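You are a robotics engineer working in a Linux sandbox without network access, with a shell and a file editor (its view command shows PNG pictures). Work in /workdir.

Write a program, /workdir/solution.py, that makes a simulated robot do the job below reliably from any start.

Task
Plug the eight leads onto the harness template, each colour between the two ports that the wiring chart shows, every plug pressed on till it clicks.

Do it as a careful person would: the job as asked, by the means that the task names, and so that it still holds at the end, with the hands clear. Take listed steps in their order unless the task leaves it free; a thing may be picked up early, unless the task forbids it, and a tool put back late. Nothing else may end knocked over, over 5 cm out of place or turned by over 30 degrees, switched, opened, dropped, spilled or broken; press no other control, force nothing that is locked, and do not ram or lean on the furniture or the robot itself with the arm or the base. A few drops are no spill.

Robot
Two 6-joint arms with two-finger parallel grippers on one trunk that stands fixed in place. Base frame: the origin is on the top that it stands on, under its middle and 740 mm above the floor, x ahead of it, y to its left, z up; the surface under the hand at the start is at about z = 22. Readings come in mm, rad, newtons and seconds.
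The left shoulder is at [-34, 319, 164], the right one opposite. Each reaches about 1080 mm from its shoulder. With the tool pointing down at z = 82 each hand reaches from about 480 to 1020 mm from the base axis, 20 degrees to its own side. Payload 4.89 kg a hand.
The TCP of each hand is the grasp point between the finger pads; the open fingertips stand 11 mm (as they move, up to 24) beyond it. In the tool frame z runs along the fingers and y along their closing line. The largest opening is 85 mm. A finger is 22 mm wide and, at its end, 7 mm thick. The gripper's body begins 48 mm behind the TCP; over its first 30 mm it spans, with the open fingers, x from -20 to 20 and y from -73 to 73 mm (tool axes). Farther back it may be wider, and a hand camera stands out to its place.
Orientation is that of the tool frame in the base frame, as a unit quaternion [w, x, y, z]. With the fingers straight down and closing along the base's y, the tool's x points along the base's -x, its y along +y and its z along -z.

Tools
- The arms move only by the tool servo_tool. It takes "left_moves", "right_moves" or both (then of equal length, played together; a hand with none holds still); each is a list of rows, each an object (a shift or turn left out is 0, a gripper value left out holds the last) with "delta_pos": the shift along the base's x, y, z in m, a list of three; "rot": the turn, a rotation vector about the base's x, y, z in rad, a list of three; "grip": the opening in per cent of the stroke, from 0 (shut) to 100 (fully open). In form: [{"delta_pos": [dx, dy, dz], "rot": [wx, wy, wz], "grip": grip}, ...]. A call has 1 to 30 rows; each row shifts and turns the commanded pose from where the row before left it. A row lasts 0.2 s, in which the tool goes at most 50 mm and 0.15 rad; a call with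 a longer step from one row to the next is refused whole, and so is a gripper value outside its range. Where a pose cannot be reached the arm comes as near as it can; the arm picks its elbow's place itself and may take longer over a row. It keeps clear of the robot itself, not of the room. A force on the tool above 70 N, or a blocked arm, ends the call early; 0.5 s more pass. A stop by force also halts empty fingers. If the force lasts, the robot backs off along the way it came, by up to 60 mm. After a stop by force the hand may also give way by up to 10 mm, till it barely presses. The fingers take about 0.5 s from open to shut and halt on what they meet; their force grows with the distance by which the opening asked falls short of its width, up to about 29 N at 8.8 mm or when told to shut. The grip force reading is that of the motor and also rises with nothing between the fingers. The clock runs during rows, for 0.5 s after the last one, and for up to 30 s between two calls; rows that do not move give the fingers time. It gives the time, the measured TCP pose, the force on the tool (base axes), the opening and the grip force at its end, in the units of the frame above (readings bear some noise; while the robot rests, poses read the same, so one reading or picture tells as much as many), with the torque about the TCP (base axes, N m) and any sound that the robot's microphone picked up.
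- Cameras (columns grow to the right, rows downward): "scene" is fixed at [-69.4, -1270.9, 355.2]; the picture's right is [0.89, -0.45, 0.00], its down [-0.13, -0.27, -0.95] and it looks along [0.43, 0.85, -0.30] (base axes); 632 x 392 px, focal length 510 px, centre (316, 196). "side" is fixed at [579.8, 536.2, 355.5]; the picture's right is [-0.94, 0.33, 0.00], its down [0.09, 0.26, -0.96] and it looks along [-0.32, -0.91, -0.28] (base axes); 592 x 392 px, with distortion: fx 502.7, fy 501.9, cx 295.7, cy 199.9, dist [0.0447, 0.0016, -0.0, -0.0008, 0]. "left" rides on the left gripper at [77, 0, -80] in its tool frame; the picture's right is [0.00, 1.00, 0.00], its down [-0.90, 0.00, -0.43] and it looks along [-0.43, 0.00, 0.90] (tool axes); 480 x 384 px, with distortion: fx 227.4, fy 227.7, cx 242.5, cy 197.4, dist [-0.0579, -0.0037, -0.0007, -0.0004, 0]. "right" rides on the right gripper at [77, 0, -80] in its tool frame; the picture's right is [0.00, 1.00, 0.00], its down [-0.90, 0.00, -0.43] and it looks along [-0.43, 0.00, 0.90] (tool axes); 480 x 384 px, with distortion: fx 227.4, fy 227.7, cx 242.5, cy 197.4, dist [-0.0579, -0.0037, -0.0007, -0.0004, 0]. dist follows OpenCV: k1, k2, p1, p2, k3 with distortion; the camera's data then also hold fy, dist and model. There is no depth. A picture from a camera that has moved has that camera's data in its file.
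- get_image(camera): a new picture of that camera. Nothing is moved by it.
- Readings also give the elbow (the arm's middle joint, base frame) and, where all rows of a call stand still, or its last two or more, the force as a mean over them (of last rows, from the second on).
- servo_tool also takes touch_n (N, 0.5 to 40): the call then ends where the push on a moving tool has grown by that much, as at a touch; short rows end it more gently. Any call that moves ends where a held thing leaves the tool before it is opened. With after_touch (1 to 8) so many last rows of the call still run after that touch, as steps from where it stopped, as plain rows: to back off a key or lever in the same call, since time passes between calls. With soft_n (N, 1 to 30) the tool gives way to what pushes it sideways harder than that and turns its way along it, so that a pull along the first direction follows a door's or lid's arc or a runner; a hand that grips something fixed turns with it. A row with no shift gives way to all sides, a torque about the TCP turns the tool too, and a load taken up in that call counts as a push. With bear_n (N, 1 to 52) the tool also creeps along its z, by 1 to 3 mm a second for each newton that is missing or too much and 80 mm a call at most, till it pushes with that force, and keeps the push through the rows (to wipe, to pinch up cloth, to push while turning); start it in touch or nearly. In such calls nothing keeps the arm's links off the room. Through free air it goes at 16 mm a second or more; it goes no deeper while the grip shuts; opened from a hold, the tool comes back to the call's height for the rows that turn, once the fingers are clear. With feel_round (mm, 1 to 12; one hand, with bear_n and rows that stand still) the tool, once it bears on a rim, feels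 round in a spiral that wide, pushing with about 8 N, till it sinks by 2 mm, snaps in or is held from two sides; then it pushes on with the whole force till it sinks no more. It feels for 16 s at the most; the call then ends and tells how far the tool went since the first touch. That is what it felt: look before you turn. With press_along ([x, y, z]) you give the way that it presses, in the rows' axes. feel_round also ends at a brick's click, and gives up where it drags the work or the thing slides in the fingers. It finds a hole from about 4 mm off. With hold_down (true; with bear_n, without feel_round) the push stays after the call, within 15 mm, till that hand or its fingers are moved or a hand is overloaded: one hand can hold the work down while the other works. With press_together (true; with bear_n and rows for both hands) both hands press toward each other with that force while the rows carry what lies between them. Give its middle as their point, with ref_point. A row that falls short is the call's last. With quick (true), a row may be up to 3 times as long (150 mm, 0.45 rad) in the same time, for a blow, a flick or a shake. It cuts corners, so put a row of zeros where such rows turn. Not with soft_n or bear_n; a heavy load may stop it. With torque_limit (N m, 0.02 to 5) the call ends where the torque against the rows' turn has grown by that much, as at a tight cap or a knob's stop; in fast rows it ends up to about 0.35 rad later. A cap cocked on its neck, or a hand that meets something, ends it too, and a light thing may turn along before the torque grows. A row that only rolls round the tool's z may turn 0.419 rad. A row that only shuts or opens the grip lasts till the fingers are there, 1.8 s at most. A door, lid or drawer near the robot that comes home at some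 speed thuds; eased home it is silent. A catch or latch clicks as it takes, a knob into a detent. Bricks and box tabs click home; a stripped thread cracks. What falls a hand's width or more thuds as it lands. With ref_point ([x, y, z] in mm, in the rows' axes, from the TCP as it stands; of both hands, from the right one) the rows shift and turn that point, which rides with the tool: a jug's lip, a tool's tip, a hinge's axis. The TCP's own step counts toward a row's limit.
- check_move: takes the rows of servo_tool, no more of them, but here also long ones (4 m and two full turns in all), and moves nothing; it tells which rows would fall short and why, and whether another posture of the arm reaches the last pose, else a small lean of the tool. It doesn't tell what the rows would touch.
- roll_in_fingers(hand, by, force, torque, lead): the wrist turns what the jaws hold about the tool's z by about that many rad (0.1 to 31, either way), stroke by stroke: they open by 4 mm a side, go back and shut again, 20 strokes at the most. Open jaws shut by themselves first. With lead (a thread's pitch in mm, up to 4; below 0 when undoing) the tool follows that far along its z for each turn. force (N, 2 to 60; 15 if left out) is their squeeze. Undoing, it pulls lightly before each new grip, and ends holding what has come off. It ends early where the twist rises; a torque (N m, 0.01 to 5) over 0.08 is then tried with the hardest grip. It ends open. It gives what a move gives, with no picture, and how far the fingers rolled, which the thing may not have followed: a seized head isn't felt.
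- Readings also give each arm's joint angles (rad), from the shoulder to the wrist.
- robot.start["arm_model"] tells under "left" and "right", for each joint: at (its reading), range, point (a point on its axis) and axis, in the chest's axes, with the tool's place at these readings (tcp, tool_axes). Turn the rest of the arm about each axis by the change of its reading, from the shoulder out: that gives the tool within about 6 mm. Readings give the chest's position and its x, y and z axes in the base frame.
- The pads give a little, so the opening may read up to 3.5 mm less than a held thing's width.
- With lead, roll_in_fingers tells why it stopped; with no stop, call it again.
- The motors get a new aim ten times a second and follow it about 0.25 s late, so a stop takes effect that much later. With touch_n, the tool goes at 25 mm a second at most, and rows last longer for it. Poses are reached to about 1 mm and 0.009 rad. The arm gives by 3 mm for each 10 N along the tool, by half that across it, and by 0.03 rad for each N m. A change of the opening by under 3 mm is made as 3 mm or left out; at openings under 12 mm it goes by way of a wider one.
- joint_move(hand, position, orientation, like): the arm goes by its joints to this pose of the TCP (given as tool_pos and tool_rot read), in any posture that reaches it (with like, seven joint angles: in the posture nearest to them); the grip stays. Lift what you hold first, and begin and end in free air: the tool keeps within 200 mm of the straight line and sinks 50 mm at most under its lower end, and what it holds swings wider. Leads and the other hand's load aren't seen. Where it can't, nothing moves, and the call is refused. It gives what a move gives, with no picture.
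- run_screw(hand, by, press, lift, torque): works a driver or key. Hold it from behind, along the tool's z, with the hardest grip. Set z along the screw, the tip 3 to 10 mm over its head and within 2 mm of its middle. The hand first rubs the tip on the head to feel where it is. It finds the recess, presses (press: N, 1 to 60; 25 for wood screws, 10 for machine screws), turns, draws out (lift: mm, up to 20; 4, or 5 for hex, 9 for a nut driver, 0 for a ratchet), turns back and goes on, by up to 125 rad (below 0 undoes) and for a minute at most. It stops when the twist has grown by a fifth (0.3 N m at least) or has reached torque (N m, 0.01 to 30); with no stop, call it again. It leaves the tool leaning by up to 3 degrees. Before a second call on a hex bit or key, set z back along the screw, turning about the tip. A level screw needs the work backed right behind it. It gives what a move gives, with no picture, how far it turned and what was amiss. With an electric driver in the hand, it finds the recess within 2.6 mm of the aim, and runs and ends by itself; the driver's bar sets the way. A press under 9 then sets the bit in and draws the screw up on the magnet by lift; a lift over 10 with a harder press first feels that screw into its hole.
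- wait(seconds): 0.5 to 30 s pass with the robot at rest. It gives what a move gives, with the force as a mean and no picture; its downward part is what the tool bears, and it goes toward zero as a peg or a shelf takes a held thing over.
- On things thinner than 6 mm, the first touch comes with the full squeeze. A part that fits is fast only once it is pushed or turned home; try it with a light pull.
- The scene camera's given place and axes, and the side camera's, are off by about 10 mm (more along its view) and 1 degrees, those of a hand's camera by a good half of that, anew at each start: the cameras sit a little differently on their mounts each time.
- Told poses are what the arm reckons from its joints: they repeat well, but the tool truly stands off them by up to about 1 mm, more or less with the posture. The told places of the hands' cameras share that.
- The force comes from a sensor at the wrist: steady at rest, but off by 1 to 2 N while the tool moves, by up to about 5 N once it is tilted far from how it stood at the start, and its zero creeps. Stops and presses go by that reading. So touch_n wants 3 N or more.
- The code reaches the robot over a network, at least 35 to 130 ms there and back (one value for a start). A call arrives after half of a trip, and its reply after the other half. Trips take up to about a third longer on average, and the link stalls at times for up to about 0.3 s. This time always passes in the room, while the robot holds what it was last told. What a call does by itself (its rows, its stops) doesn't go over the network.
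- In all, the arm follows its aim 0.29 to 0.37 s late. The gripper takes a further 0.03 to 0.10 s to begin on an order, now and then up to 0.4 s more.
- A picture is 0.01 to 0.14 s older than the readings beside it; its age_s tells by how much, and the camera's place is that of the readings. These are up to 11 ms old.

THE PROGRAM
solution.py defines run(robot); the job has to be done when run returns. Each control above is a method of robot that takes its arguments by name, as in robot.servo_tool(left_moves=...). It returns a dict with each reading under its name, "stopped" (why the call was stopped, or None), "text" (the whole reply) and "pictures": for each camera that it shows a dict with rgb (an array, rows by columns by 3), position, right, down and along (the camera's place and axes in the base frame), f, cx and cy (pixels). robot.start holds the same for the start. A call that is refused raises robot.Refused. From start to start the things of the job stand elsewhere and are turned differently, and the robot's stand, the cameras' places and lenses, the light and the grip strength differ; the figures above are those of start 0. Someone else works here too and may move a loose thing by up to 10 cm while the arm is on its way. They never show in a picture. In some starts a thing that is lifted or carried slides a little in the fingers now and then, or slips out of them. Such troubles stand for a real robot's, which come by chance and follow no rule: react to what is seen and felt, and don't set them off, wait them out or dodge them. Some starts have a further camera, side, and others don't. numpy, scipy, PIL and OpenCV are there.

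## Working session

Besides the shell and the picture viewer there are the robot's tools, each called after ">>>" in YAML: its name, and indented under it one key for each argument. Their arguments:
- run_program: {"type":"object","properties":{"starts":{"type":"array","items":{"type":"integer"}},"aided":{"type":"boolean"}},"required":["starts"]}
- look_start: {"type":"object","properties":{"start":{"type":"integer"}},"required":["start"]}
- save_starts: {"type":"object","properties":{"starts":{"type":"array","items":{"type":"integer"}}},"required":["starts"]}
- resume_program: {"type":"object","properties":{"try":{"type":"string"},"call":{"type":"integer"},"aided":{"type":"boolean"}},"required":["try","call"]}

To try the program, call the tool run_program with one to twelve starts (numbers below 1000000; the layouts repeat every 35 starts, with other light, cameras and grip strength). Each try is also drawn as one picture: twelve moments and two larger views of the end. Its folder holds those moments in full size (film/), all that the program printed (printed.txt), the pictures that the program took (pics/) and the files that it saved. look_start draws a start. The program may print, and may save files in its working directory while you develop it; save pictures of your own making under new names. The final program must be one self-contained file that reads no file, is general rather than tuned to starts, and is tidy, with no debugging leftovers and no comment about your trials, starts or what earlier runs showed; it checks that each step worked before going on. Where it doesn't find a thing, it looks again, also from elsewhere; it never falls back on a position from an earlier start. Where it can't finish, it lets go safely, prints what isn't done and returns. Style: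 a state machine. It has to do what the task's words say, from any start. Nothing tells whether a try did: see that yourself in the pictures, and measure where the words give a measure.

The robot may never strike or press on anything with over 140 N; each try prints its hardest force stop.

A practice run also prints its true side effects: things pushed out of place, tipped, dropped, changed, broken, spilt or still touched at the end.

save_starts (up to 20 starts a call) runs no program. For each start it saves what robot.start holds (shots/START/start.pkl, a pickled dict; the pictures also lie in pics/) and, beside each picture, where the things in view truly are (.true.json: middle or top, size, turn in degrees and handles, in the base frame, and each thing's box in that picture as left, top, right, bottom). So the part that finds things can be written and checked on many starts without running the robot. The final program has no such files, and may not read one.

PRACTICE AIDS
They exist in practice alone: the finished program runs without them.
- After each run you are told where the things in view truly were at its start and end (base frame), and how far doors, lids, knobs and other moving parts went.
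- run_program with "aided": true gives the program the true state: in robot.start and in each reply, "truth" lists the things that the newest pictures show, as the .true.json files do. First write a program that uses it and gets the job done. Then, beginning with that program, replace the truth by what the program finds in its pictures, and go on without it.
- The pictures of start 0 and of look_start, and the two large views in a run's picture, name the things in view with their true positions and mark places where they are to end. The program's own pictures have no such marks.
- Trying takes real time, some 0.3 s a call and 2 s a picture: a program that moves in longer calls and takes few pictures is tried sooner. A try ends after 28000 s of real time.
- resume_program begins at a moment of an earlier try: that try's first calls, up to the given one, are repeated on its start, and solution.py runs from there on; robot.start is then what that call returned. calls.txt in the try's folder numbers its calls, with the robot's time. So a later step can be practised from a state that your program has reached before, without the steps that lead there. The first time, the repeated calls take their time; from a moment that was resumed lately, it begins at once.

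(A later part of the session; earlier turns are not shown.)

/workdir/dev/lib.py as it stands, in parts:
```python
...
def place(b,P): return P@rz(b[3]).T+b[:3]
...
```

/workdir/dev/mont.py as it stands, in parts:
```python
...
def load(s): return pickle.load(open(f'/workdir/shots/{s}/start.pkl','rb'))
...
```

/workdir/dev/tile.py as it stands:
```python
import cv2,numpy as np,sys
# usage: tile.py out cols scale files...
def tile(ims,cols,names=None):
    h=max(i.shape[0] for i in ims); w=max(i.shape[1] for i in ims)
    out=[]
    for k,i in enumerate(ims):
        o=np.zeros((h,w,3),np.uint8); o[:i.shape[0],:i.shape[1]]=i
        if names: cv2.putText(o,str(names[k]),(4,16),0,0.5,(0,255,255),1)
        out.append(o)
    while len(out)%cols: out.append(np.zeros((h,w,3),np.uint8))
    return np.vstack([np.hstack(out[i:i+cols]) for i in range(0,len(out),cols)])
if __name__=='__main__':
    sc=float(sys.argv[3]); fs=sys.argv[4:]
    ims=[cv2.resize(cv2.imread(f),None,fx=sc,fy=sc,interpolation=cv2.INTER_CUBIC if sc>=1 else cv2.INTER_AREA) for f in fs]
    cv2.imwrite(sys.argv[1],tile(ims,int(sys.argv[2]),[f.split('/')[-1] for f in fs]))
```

View /workdir/dev/a.png

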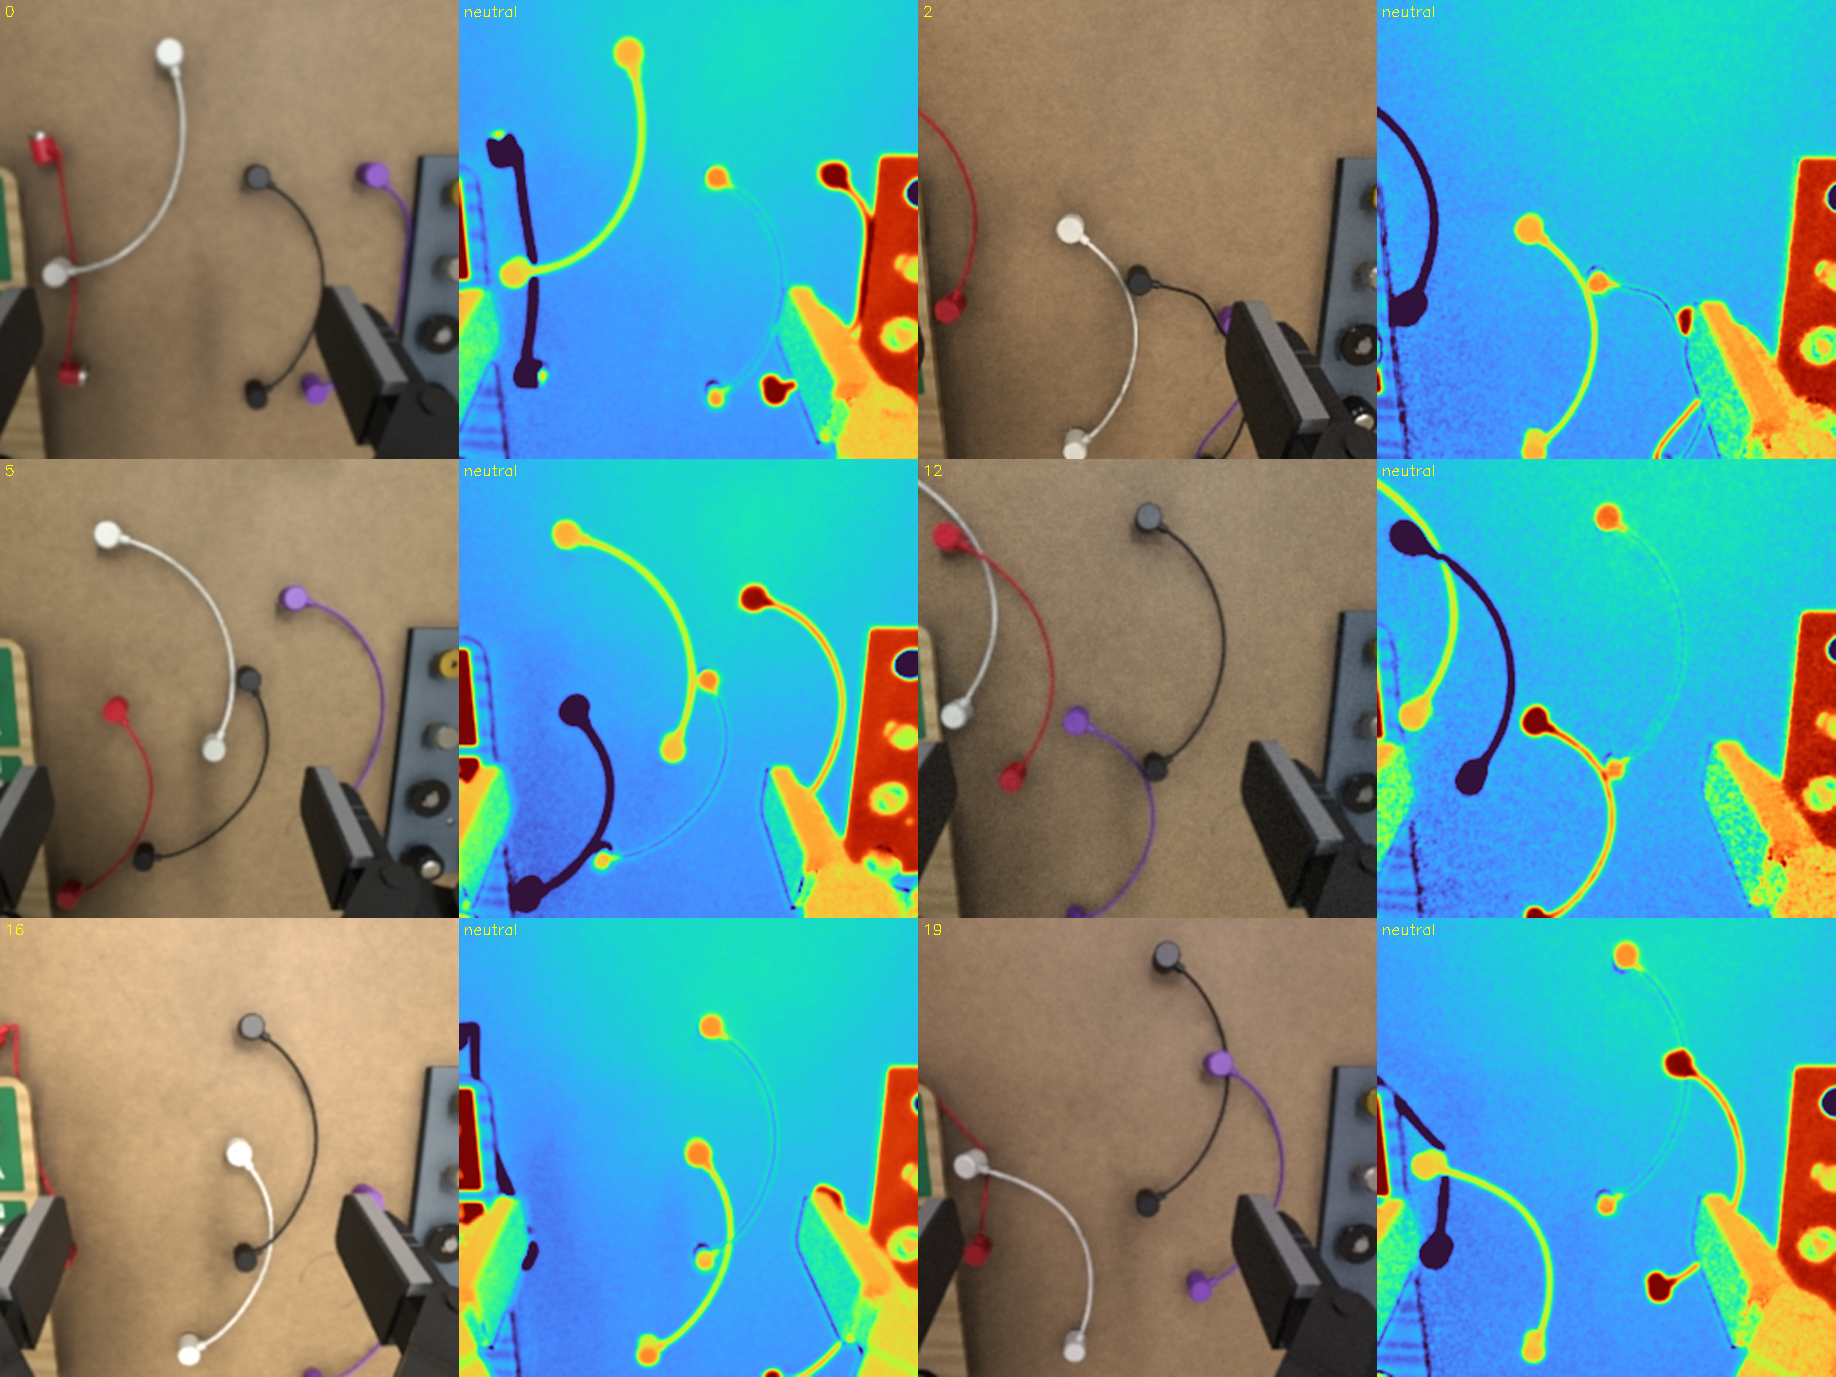

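```bash
mkdir -p /workdir/dev/parts; cd /workdir/dev/parts; cat > p1_base.py <<'E'
"""Plugs the eight leads onto the harness template as the wiring chart shows.

Lengths are in mm, angles in degrees unless a name says otherwise, places in the base frame.
The right hand does the work and its camera the looking; the left hand keeps out of the way.
A pose is [x, y, z, yaw, pitch] of the point midway between the shut fingertips.
"""
import itertools
from dataclasses import dataclass

import cv2
import numpy as np
from scipy.ndimage import gaussian_filter1d, map_coordinates
from scipy.optimize import least_squares, linear_sum_assignment
from scipy.spatial.transform import Rotation

# ---------------------------------------------------------------- the things

# Template, in its own frame: origin in the middle of its top, x toward the pickups.
PORTS = {
    "battery": (-96, -156), "jack": (-96, -72), "tone": (-96, 6),
    "volume out": (-96, 72), "volume t": (-96, 114), "volume in": (-96, 156),
    "preamp 9v": (-20, -156), "preamp out": (-20, -114), "preamp in": (-20, -72),
    "switch out": (-20, 30), "switch b": (-20, 72), "switch m": (-20, 114), "switch n": (-20, 156),
    "bridge": (58, -122), "middle": (58, 0), "neck": (58, 122),
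}
OUTLINE = (-131, 132, -186, 186)
PANELS = [(-124, -52, 50, 178), (-46, 26, 8, 178), (-46, 26, -178, -50)]
PARTS = [(-80, -52, -167, -109), (-80, -53, -86, -57), (-78, -54, -6, 18), (-78, -54, 66, 90),
         (7, 21, 40, 102), (7, 20, -172, -127),
         (87, 113, -164, -80), (87, 113, -42, 42), (87, 113, 80, 164)]
LEVER = (10, 18, 66, 76)
BOARD_TOP, PARTS_TOP, LEVER_TOP = 22.0, 41.0, 52.0
DISC_RADIUS, DISC_TOP, PIN_TOP = 9.0, 26.0, 34.1

# Plug: heights count from its mouth; the cord leaves it sideways through a stub.
RADIUS, HEIGHT, COLLAR_RADIUS, COLLAR_HEIGHT = 8.0, 20.0, 7.0, 4.0
BODY_MIDDLE = (HEIGHT + COLLAR_HEIGHT) / 2
STUB_HEIGHT, STUB_RADIUS, STUB_REACH, CORD_RADIUS = 13.0, 2.3, 14.0, 1.3

# Gripper.
TIP, STROKE, FINGER_HALF_WIDTH, FINGER_THICKNESS = 24.3, 85.0, 11.0, 7.0
UP = np.array([0.0, 0.0, 1.0])


# ---------------------------------------------------------------- geometry

def unit(v):
    return v / (np.linalg.norm(v, axis=-1, keepdims=True) + 1e-9)


def wrap(angle):
    return (angle + 180.0) % 360.0 - 180.0


def heading(v):
    return np.degrees(np.arctan2(v[..., 1], v[..., 0]))


def level(angle):
    """The horizontal unit vector with that heading."""
    a = np.radians(angle)
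    return np.stack([np.cos(a), np.sin(a), np.zeros_like(a)], -1)


def spin(angle):
    return Rotation.from_euler("z", angle, degrees=True).as_matrix()


def tool_axes(pose):
    """Columns x, y, z of the tool. With pitch above 0 the wrist leans toward the yaw's heading."""
    pose = np.asarray(pose, float)
    ahead, pitch = level(pose[..., 3]), np.radians(pose[..., 4:5])
    return np.stack([-ahead * np.cos(pitch) + UP * np.sin(pitch), np.cross(UP, ahead),
                     -ahead * np.sin(pitch) - UP * np.cos(pitch)], -1)


def shifted(pose, by):
    return np.r_[pose[:3] + by, pose[3:]]


def segment_distance(points, a, b):
    along = b - a
    share = np.clip(((points - a) * along).sum(-1) / ((along * along).sum(-1) + 1e-9), 0, 1)
    return np.linalg.norm(points - a - share[..., None] * along, axis=-1)


def ramp(value, low, high):
    return np.clip((value - low) / (high - low), 0, 1)


def disc(radius):
    r = int(np.ceil(radius))
    return (np.hypot(*np.mgrid[-r:r + 1, -r:r + 1]) <= radius + 0.01).astype(np.uint8)


class View:
    """A picture of the hand camera; mount is the camera's shift and turn from its told place."""

    def __init__(self, picture, mount=None):
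        self.picture, self.rgb = picture, picture["rgb"]
        u, _, vt = np.linalg.svd(np.array([picture[k] for k in ("right", "down", "along")], float).T)
        mount = np.zeros(6) if mount is None else mount
        self.eye = np.array(picture["position"], float) + u @ vt @ mount[:3]
        self.axes = u @ vt @ Rotation.from_rotvec(mount[3:]).as_matrix()
        self.focal = np.array([picture["f"], picture.get("fy", picture["f"])])
        self.centre = np.array([picture["cx"], picture["cy"]])
        self.lens = np.array(picture.get("dist", np.zeros(5)), float)

    def _bend(self, p):
        k1, k2, p1, p2, k3 = self.lens
        x, y = p[..., 0], p[..., 1]
        r2 = np.minimum(x * x + y * y, 3.0)
        gain = 1 + r2 * (k1 + r2 * (k2 + r2 * k3))
        return np.stack([x * gain + 2 * p1 * x * y + p2 * (r2 + 2 * x * x),
                         y * gain + 2 * p2 * x * y + p1 * (r2 + 2 * y * y)], -1)

    def project(self, points):
        c = (np.asarray(points, float) - self.eye) @ self.axes
        return self._bend(c[..., :2] / np.maximum(c[..., 2:], 1e-3)) * self.focal + self.centre

    def ray(self, pixels):
        bent = (np.asarray(pixels, float) - self.centre) / self.focal
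        p = bent
        for _ in range(10):
            p = p + bent - self._bend(p)
        return unit(np.concatenate([p, np.ones_like(p[..., :1])], -1) @ self.axes.T)

    def at_height(self, pixels, z):
        ray = self.ray(pixels)
        return self.eye + ray * (z - self.eye[2]) / ray[..., 2:]

    def sample(self, points, image=None):
        """The picture's values at a grid of points."""
        pixels = np.clip(self.project(points), -9, 999).astype(np.float32)
        image = self.rgb if image is None else image
        return cv2.remap(image, pixels[..., 0], pixels[..., 1], cv2.INTER_LINEAR)

    def shows(self, points):
        """Whether points fall in the part of the picture that the open fingers leave free."""
        column, row = np.moveaxis(self.project(points), -1, 0)
        height, width = self.rgb.shape[:2]
        free = (row < 212) | ((row < 340) & (abs(column - self.centre[0]) < 55))
        return free & (row > 2) & (row < height - 3) & (column > 2) & (column < width - 3)

E
cat > p2_colour.py <<'E'

# ---------------------------------------------------------------- colours

WOOD = np.array([150.0, 120.0, 92.0], np.float32)
# Where each lead's colour lies from the bench's own in the plane of chroma().
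HUES = {"red": (120, -110), "orange": (115, -20), "yellow": (115, 72), "green": (-118, 145),
        "blue": (-190, -32), "purple": (-80, -72)}
GREY = (-52, 0)
COLOURS = list(HUES) + ["white", "black"]


def chroma(rgb):
    """Hue and saturation of a white-balanced image as a vector from the colour of wood."""
    rgb = rgb + WOOD * 0.05
    share = rgb / rgb.sum(-1, keepdims=True) - WOOD / WOOD.sum()
    return np.stack([(share[..., 0] - share[..., 2]) * 350, share[..., 1] * 600], -1)


def toward(tint, hue):
    """How far a tint goes toward a hue and how far it strays, as shares of that hue."""
    hue = np.array(hue, np.float32) / np.dot(hue, hue)
    return tint @ hue, abs(tint[..., 0] * hue[1] - tint[..., 1] * hue[0])


def likeness(rgb, ground, colour):
    """0 to 1 for each pixel: how much it looks like a lead of that colour on that ground."""
    tint = chroma(rgb)
    if colour in HUES:
        along, astray = toward(tint, HUES[colour])
        return ramp(along, 0.17, 0.6) * ramp(astray - 0.15 * along, 0.2, 0.08)
    plain = ramp(np.linalg.norm(tint - np.array(GREY) * 0.6, axis=-1), 85, 55)
    if colour == "white":
        paler = ramp(rgb[..., 2] / ground[..., 2], 1.1, 1.6)
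        return paler * ramp(toward(tint, GREY)[0], 0.0, 0.4) * plain
    darker = rgb[..., 0] / ground[..., 0]
    grey = ramp(toward(tint, GREY)[0], 0.3, 0.8) * ramp(darker, 1.0, 0.8)
    return np.maximum(ramp(darker, 0.72, 0.38), grey) * plain


def ground_of(rgb, span):
    """The image with everything narrower than about half the span (pixels) taken out."""
    step = max(int(span / 15), 1)
    small = np.clip(rgb[::step, ::step] * 0.7, 1, 255).astype(np.uint8)
    smooth = cv2.medianBlur(small, 15).astype(np.float32) / 0.7
    return cv2.resize(smooth, rgb.shape[1::-1], interpolation=cv2.INTER_LINEAR)


# ---------------------------------------------------------------- plugs in pictures

@dataclass
class Plug:
    """A plug's place: the middle of its body, and its axes (stub, sideways, mouth to top)."""
    middle: np.ndarray
    axes: np.ndarray
    match: float = 1.0

    @property
    def stub(self):
        return self.axes[:, 0]

    @property
    def axis(self):
        return self.axes[:, 2]

    @property
    def tilt(self):
        return np.degrees(np.arccos(np.clip(self.axis[2], -1, 1)))

    def at(self, height):
        return self.middle + self.axis * (height - BODY_MIDDLE)


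def plug_axes(stub, axis):
    side = unit(np.cross(axis, stub))
    return np.stack([np.cross(side, axis), side, axis], -1)


class Patch:
    """A view redrawn as if aimed straight at one point, for comparing it with a plug's outline."""
    STEP, HALF = 0.8, 26

    def __init__(self, view, balance, point, colour):
        self.eye, self.range = view.eye, np.linalg.norm(point - view.eye)
        self.along = unit(point - view.eye)
        right = unit(np.cross(view.axes[:, 1], self.along))
        self.across = np.stack([right, np.cross(self.along, right)], -1)
        wide = np.moveaxis(np.mgrid[-45:46, -45:46][::-1], 0, -1) * self.STEP
        points = point + wide @ self.across.T
        rgb = view.sample(points, view.rgb.astype(np.float32)) * balance
        rgb = cv2.GaussianBlur(rgb, (0, 0), 0.6)
        ground = ground_of(rgb, 75)
        inner = (slice(45 - self.HALF, 46 + self.HALF),) * 2
        self.rgb, self.points, self.grid = rgb[inner], points[inner], wide[inner].astype(np.float32)
        self.body = likeness(rgb, ground, colour)[inner].astype(np.float32)
        along, astray = toward(chroma(self.rgb), GREY)
        shiny = ramp(self.rgb[..., 2] / ground[inner][..., 2], 1.0, 1.5)
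        self.metal = np.maximum(ramp(along, 0.15, 0.6) * (colour != "black"), shiny)
        self.metal = (self.metal * ramp(astray, 0.6, 0.3) * (1 - self.body)).astype(np.float32)
        self.valid = view.shows(self.points)
        self.plain = colour not in HUES

    def blob_ray(self):
        """The ray through the plug-sized blob nearest to the patch's middle, or None."""
        solid = cv2.GaussianBlur(self.body * self.valid, (0, 0), 1.0) > 0.45
        solid = cv2.morphologyEx(solid.astype(np.uint8), cv2.MORPH_CLOSE, disc(2))
        count, _, stats, centres = cv2.connectedComponentsWithStats(
            cv2.morphologyEx(solid, cv2.MORPH_OPEN, disc(5)))
        centres = [(centres[i] - self.HALF) * self.STEP for i in range(1, count)
                   if stats[i, cv2.CC_STAT_AREA] * self.STEP ** 2 < 520]
        if not centres:
            return None
        return unit(self.along * self.range + self.across @ min(centres, key=np.linalg.norm))

    def _flat(self, points):
        scale = self.range / ((points - self.eye) @ self.along)[:, None]
        return ((points - self.eye) @ self.across * scale).astype(np.float32), scale.astype(np.float32)

    def _cylinder(self, grid, start, end, radius):
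        """Distance of the grid's points from the outlines of cylinders."""
        (a, scale_a), (b, scale_b) = self._flat(start), self._flat(end)
        length = np.linalg.norm(b - a, axis=1, keepdims=True) + 1e-6
        way = (b - a + 1e-6) / np.linalg.norm(b - a + 1e-6, axis=1, keepdims=True)
        normal = way[:, ::-1] * np.float32([-1, 1])
        s = way @ grid.T - (way * a).sum(1, keepdims=True)
        t = abs(normal @ grid.T - (normal * a).sum(1, keepdims=True))
        width = radius * (scale_a + (scale_b - scale_a) * np.clip(s / length, 0, 1))
        distance = np.maximum(t - width, np.maximum(-s, s - length))
        for centre, offset, r in ((start, s, radius * scale_a), (end, s - length, radius * scale_b)):
            facing = abs((unit(end - start) * unit(centre - self.eye)).sum(1, keepdims=True))
            minor = r * np.maximum(facing, 0.08).astype(np.float32)
            p, q = offset / minor, t / r
            g = np.sqrt(p * p + q * q) + 1e-6
            rim = (g - 1) * g / (np.sqrt((p / minor) ** 2 + (q / r) ** 2) + 1e-7)
            distance = np.minimum(distance, np.maximum(rim, t - r))
        return distance

    def outline(self, middles, axes, swell, keep):
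        """What share of each kept pixel plugs' coloured parts and collars would cover."""
        grid, stub, axis = self.grid[keep], axes[:, :, 0], axes[:, :, 2]
        mouth = middles - axis * BODY_MIDDLE
        shoulder, root = mouth + axis * COLLAR_HEIGHT, mouth + axis * STUB_HEIGHT
        swell = np.float32(swell)[:, None]
        body, collar, neck, cord = (np.clip(0.5 + (swell - self._cylinder(grid, *part)) / 2.0, 0, 1) for part in (
            (shoulder, mouth + axis * HEIGHT, RADIUS), (mouth, shoulder, COLLAR_RADIUS),
            (root, root + stub * STUB_REACH, STUB_RADIUS), (root, root + stub * (STUB_REACH + 4), CORD_RADIUS)))
        coloured = np.maximum(body, np.maximum(neck, cord))
        mouth_first = ((axis * unit(middles - self.eye)).sum(1) > 0)[:, None]
        return (np.where(mouth_first, coloured * (1 - collar), coloured),
                np.where(mouth_first, collar, collar * (1 - coloured)))

    def misfit(self, middles, axes, swell, sparse=False):
        keep = self.valid & (np.linalg.norm(self.grid, axis=-1) < 20.5)
        if sparse:
            keep &= (np.indices(keep.shape) % 2 == 0).all(0)
        coloured, collar = self.outline(middles, axes, swell, keep)
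        body, metal = self.body[keep], self.metal[keep]
        if self.plain:
            coloured = coloured + collar * (0.15 + 0.5 * body)
        return np.concatenate([coloured - body, 0.6 * (0.6 * collar - metal)], 1)


def lowest_point(middles, axes):
    rise = axes[..., 2, 2]
    lean = np.sqrt(np.maximum(1 - rise * rise, 0) + 1e-4)
    body = -abs(rise) * (HEIGHT - BODY_MIDDLE) - lean * RADIUS
    return middles[..., 2] + np.minimum(body, -rise * BODY_MIDDLE - lean * COLLAR_RADIUS)


def descend(residuals, start, steps, rounds=14):
    """Damped least squares for a function that takes many guesses at once; gives (cost, guess)."""
    x, damping = np.array(start, float), 0.05
    cost = np.inf
    for _ in range(rounds):
        r = residuals(np.vstack([x, x + np.diag(steps)])).astype(float)
        slope = r[1:] - r[0]
        normal = slope @ slope.T
        tries = [x - steps * np.linalg.solve(normal + (d * np.diag(normal).mean() + 1e-9) * np.eye(len(x)),
                                             slope @ r[0]) * gain
                 for d, gain in ((damping * 0.1, 2.0), (damping * 0.1, 1.0), (damping, 1.0), (damping * 20, 1.0))]
        costs = (residuals(np.array(tries)).astype(float) ** 2).sum(1)
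        cost = r[0] @ r[0]
        if costs.min() > cost - 0.02:
            break
        x, cost = tries[costs.argmin()], costs.min()
    return cost, x


def fit_plug(views, balance, guess, colour, floor):
    """The plug that best explains the views near a guessed place, or None."""
    for _ in range(2):
        patches = [Patch(v, balance, guess, colour) for v in views]
        rays = [(p.eye, p.blob_ray()) for p in patches]
        rays = [(eye, np.eye(3) - np.outer(r, r)) for eye, r in rays if r is not None]
        if len(rays) < 2:
            return None
        guess = np.linalg.solve(sum(m for _, m in rays) + 0.003 * np.eye(3),
                                sum(m @ eye for eye, m in rays) + 0.003 * guess)
    patches = [Patch(v, balance, guess, colour) for v in views]
    turns = level(np.arange(0, 360, 15.0))
    families = [[plug_axes(t, UP) for t in turns], [plug_axes(t, -UP) for t in turns],
                [plug_axes(np.cross(UP, t) * np.cos(r) + UP * np.sin(r), t)
                 for t in turns for r in np.radians([-15, 40, 90, 140, 195])]]
    results = []
    for family, keep in zip(families, (1, 1, 4)):
        family = np.array(family)
        middles, swell = np.tile(guess, (len(family), 1)), np.zeros(len(family))
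        costs = sum((p.misfit(middles, family, swell, True) ** 2).sum(1) for p in patches)
        seeds = []
        for axes in family[np.argsort(costs)]:
            if len(seeds) < keep and all(np.trace(axes.T @ s) < 2.0 for s in seeds):
                seeds.append(axes)
        if keep > 1:
            seeds.append(seeds[0] * [1, -1, -1])
        for seed in seeds:
            def residuals(x, seed=seed):
                axes = Rotation.from_rotvec(x[:, 3:6]).as_matrix() @ seed
                rest = lowest_point(x[:, :3], axes) - floor
                priors = np.stack([x[:, 6] * 2, np.minimum(rest, 0) + 0.4 * np.tanh(np.maximum(rest, 0) / 4) * 4,
                                   4 * (axes[:, 2, 2] - seed[2, 2])], 1)
                return np.hstack([p.misfit(x[:, :3], axes, x[:, 6]) for p in patches] + [priors])
            cost, x = descend(residuals, np.r_[guess, np.zeros(4)], np.r_[[0.2] * 3, [0.025] * 3, 0.1])
            results.append((cost, Plug(x[:3], Rotation.from_rotvec(x[3:6]).as_matrix() @ seed)))
    cost, plug = min(results, key=lambda r: r[0])
    blank = sum((p.body[p.valid & (np.linalg.norm(p.grid, axis=-1) < 20.5)] ** 2).sum() for p in patches)
    plug.match = 1 - cost / (blank + 1e-6)
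    plug.results, plug.patches = results, patches
    return plug

E
cd ..; cat > build.py <<'E'
import glob,sys
def source(): return ''.join(open(f).read() for f in sorted(glob.glob('/workdir/dev/parts/p*.py')))
if __name__=='__main__':
    open('/workdir/dev/core.py','w').write(source())
E
python build.py; cat > viz.py <<'E'
from core import *
from tile import tile
np.set_printoptions(suppress=True,precision=1,linewidth=200)
def draw_fit(plug,patches=None,which=('rgb','body'),z=3):
    out=[]
    for p in patches or plug.patches:
        keep=np.ones(p.body.shape,bool)
        b,c=[a.reshape(keep.shape) for a in p.outline(plug.middle[None],plug.axes[None],np.zeros(1),keep)]
        for w in which:
            im=np.clip(p.rgb[...,::-1]*(130/np.median(p.rgb[...,0])),0,255) if w=='rgb' else np.stack([p.body*255,p.body*255,np.maximum(p.metal,p.body)*255],-1)
            im=cv2.resize(im.astype(np.uint8),None,fx=z,fy=z,interpolation=cv2.INTER_CUBIC)
            for m,col in ((c,(255,255,0)),(b,(255,0,255))):
                cs,_=cv2.findContours((cv2.resize(m,None,fx=z,fy=z)>.5).astype(np.uint8),cv2.RETR_LIST,cv2.CHAIN_APPROX_NONE)
                for cc in cs:
                    for q in cc[::3,0]: im[q[1],q[0]]=col
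            out.append(im)
    return np.hstack(out)
E
cat > t2.py <<'E'
from viz import *
import pickle,time
C=pickle.load(open('cal010.pkl','rb'))
ims=[];nm=[]
for s,(b,m) in C.items():
    L=pickle.load(open(f'../runs/010_start{s}/log.pkl','rb'))
    T=np.median(np.concatenate([L[i][2]['rgb'][20:200,150:330].reshape(-1,3) for i in (6,9)]),0); bal=(WOOD/T).astype(np.float32)
    for i in range(12,len(L),2):
        V=[View(e[2],m) for e in L[i:i+2]]; e=L[i]
        ts=[t for t in e[4] if 'plug' in t['name'] and t['tilt']>5]
        t=min(ts,key=lambda t:np.hypot(*(np.array(t['centre'][:2])-(V[0].eye+V[1].eye)[:2]/2-[10,0])))
        t0=time.time(); p=fit_plug(V,bal,np.array(t['centre'])+[3,-3,2.],t['name'].split()[0],0)
        if p is None: print(s,t,'none'); continue
        bb=p.at(10)+3*p.stub
        print(s,t['name'],'err',bb-t['centre'],'tilt',round(p.tilt),t['tilt'],'yaw',round(heading(p.stub)),t['yaw'],'droop',round(np.degrees(np.arcsin(p.stub[2]))),'m',round(p.match,2),np.array([r[0] for r in p.results]).round(),round(time.time()-t0,2))
        ims.append(draw_fit(p)); nm.append(s)
cv2.imwrite('a.png',tile(ims,3,nm))
E
python t2.py
```

```text
0 yellow plug err [0.3 1.9 1.1] tilt 90 90 yaw -141 -143.0 droop -3 m 0.93 [ 93.  92.  79. 167. 221. 214. 167.] 0.45
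0 blue plug err [-0.2  2.5  1.2] tilt 89 91 yaw 38 32.0 droop -6 m 0.79 [267. 372. 208. 322. 289. 277. 278.] 0.46
2 yellow plug err [-1.9  1.7  1.2] tilt 32 90 yaw -84 -96.0 droop -28 m 0.85 [212. 302. 243. 371. 219. 234. 348.] 0.46
4 blue plug err [-1.6 -1.1  0.6] tilt 94 91 yaw -115 -113.0 droop -13 m 0.88 [212. 142. 128. 253. 223. 286. 223.] 0.33
5 yellow plug err [ 1.8 -0.3 -0.2] tilt 90 91 yaw 88 85.0 droop -15 m 0.89 [166. 210. 103. 261. 185. 245. 185.] 0.39
5 blue plug err [ 1.7  1.4 -0. ] tilt 93 90 yaw 39 37.0 droop 13 m 0.69 [511. 579. 406. 604. 597. 544. 544.] 0.4
11 yellow plug err [-2.2  0.7 -0.7] tilt 92 90 yaw -158 -159.0 droop -4 m 0.92 [130. 100.  85. 180. 213. 220. 184.] 0.41
11 green plug err [-1.9  1.6 -0.5] tilt 77 85 yaw 164 162.0 droop -4 m 0.88 [164. 331. 128. 273. 272. 226. 230.] 0.4
11 purple plug err [-2.3  2.   0.5] tilt 88 90 yaw 70 68.0 droop 6 m 0.91 [163. 167.  91. 164. 274. 291. 166.] 0.35
12 blue plug err [0.4 1.6 1.5] tilt 92 91 yaw -152 -152.0 droop -9 m 0.86 [220. 372. 130. 213. 280. 259. 213.] 0.33
14 yellow plug err [ 1.9 -0.1 -1. ] tilt 93 90 yaw -7 -7.0 droop 6 m 0.91 [204. 313.  99. 233. 198. 242. 197.] 0.35
14 yellow plug err [ 2.2 -0.6  0.9] tilt 99 90 yaw -81 -80.0 droop 8 m 0.94 [120. 102.  77. 269. 219.  77. 165.] 0.43
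16 {'name': 'yellow plug', 'centre': [296.0, -755.0, 9.0], 'size': [22.0, 16.0, 20.0], 'yaw': -134.0, 'tilt': 81, 'foot_top_z': [-1.0, 20.0]} none
16 yellow plug err [ 1.6  1.8 -2.8] tilt 88 77 yaw 38 32.0 droop 5 m 0.84 [248. 327. 327. 185. 398. 298. 428.] 0.4
16 green plug err [1.  1.5 0.6] tilt 96 90 yaw -2 -4.0 droop -9 m 0.8 [274. 305. 180. 293. 252. 241. 241.] 0.35
17 yellow plug err [ 1.7 -0.8  1.2] tilt 99 91 yaw -77 -79.0 droop -8 m 0.92 [163. 182.  96. 187. 218. 269. 191.] 0.39
17 yellow plug err [ 1.  -0.7  0.8] tilt 97 91 yaw -73 -72.0 droop -15 m 0.85 [218. 271. 178. 257. 290. 277. 266.] 0.41
19 white plug err [ 1.6  1.8 -0.6] tilt 14 16 yaw 75 76.0 droop 14 m 0.92 [ 83. 201. 207. 193. 196. 203. 194.] 0.29
19 yellow plug err [ 1.8  1.3 -1.1] tilt 91 90 yaw -173 -173.0 droop -7 m 0.93 [135. 257.  75. 163. 193. 205. 165.] 0.45
```

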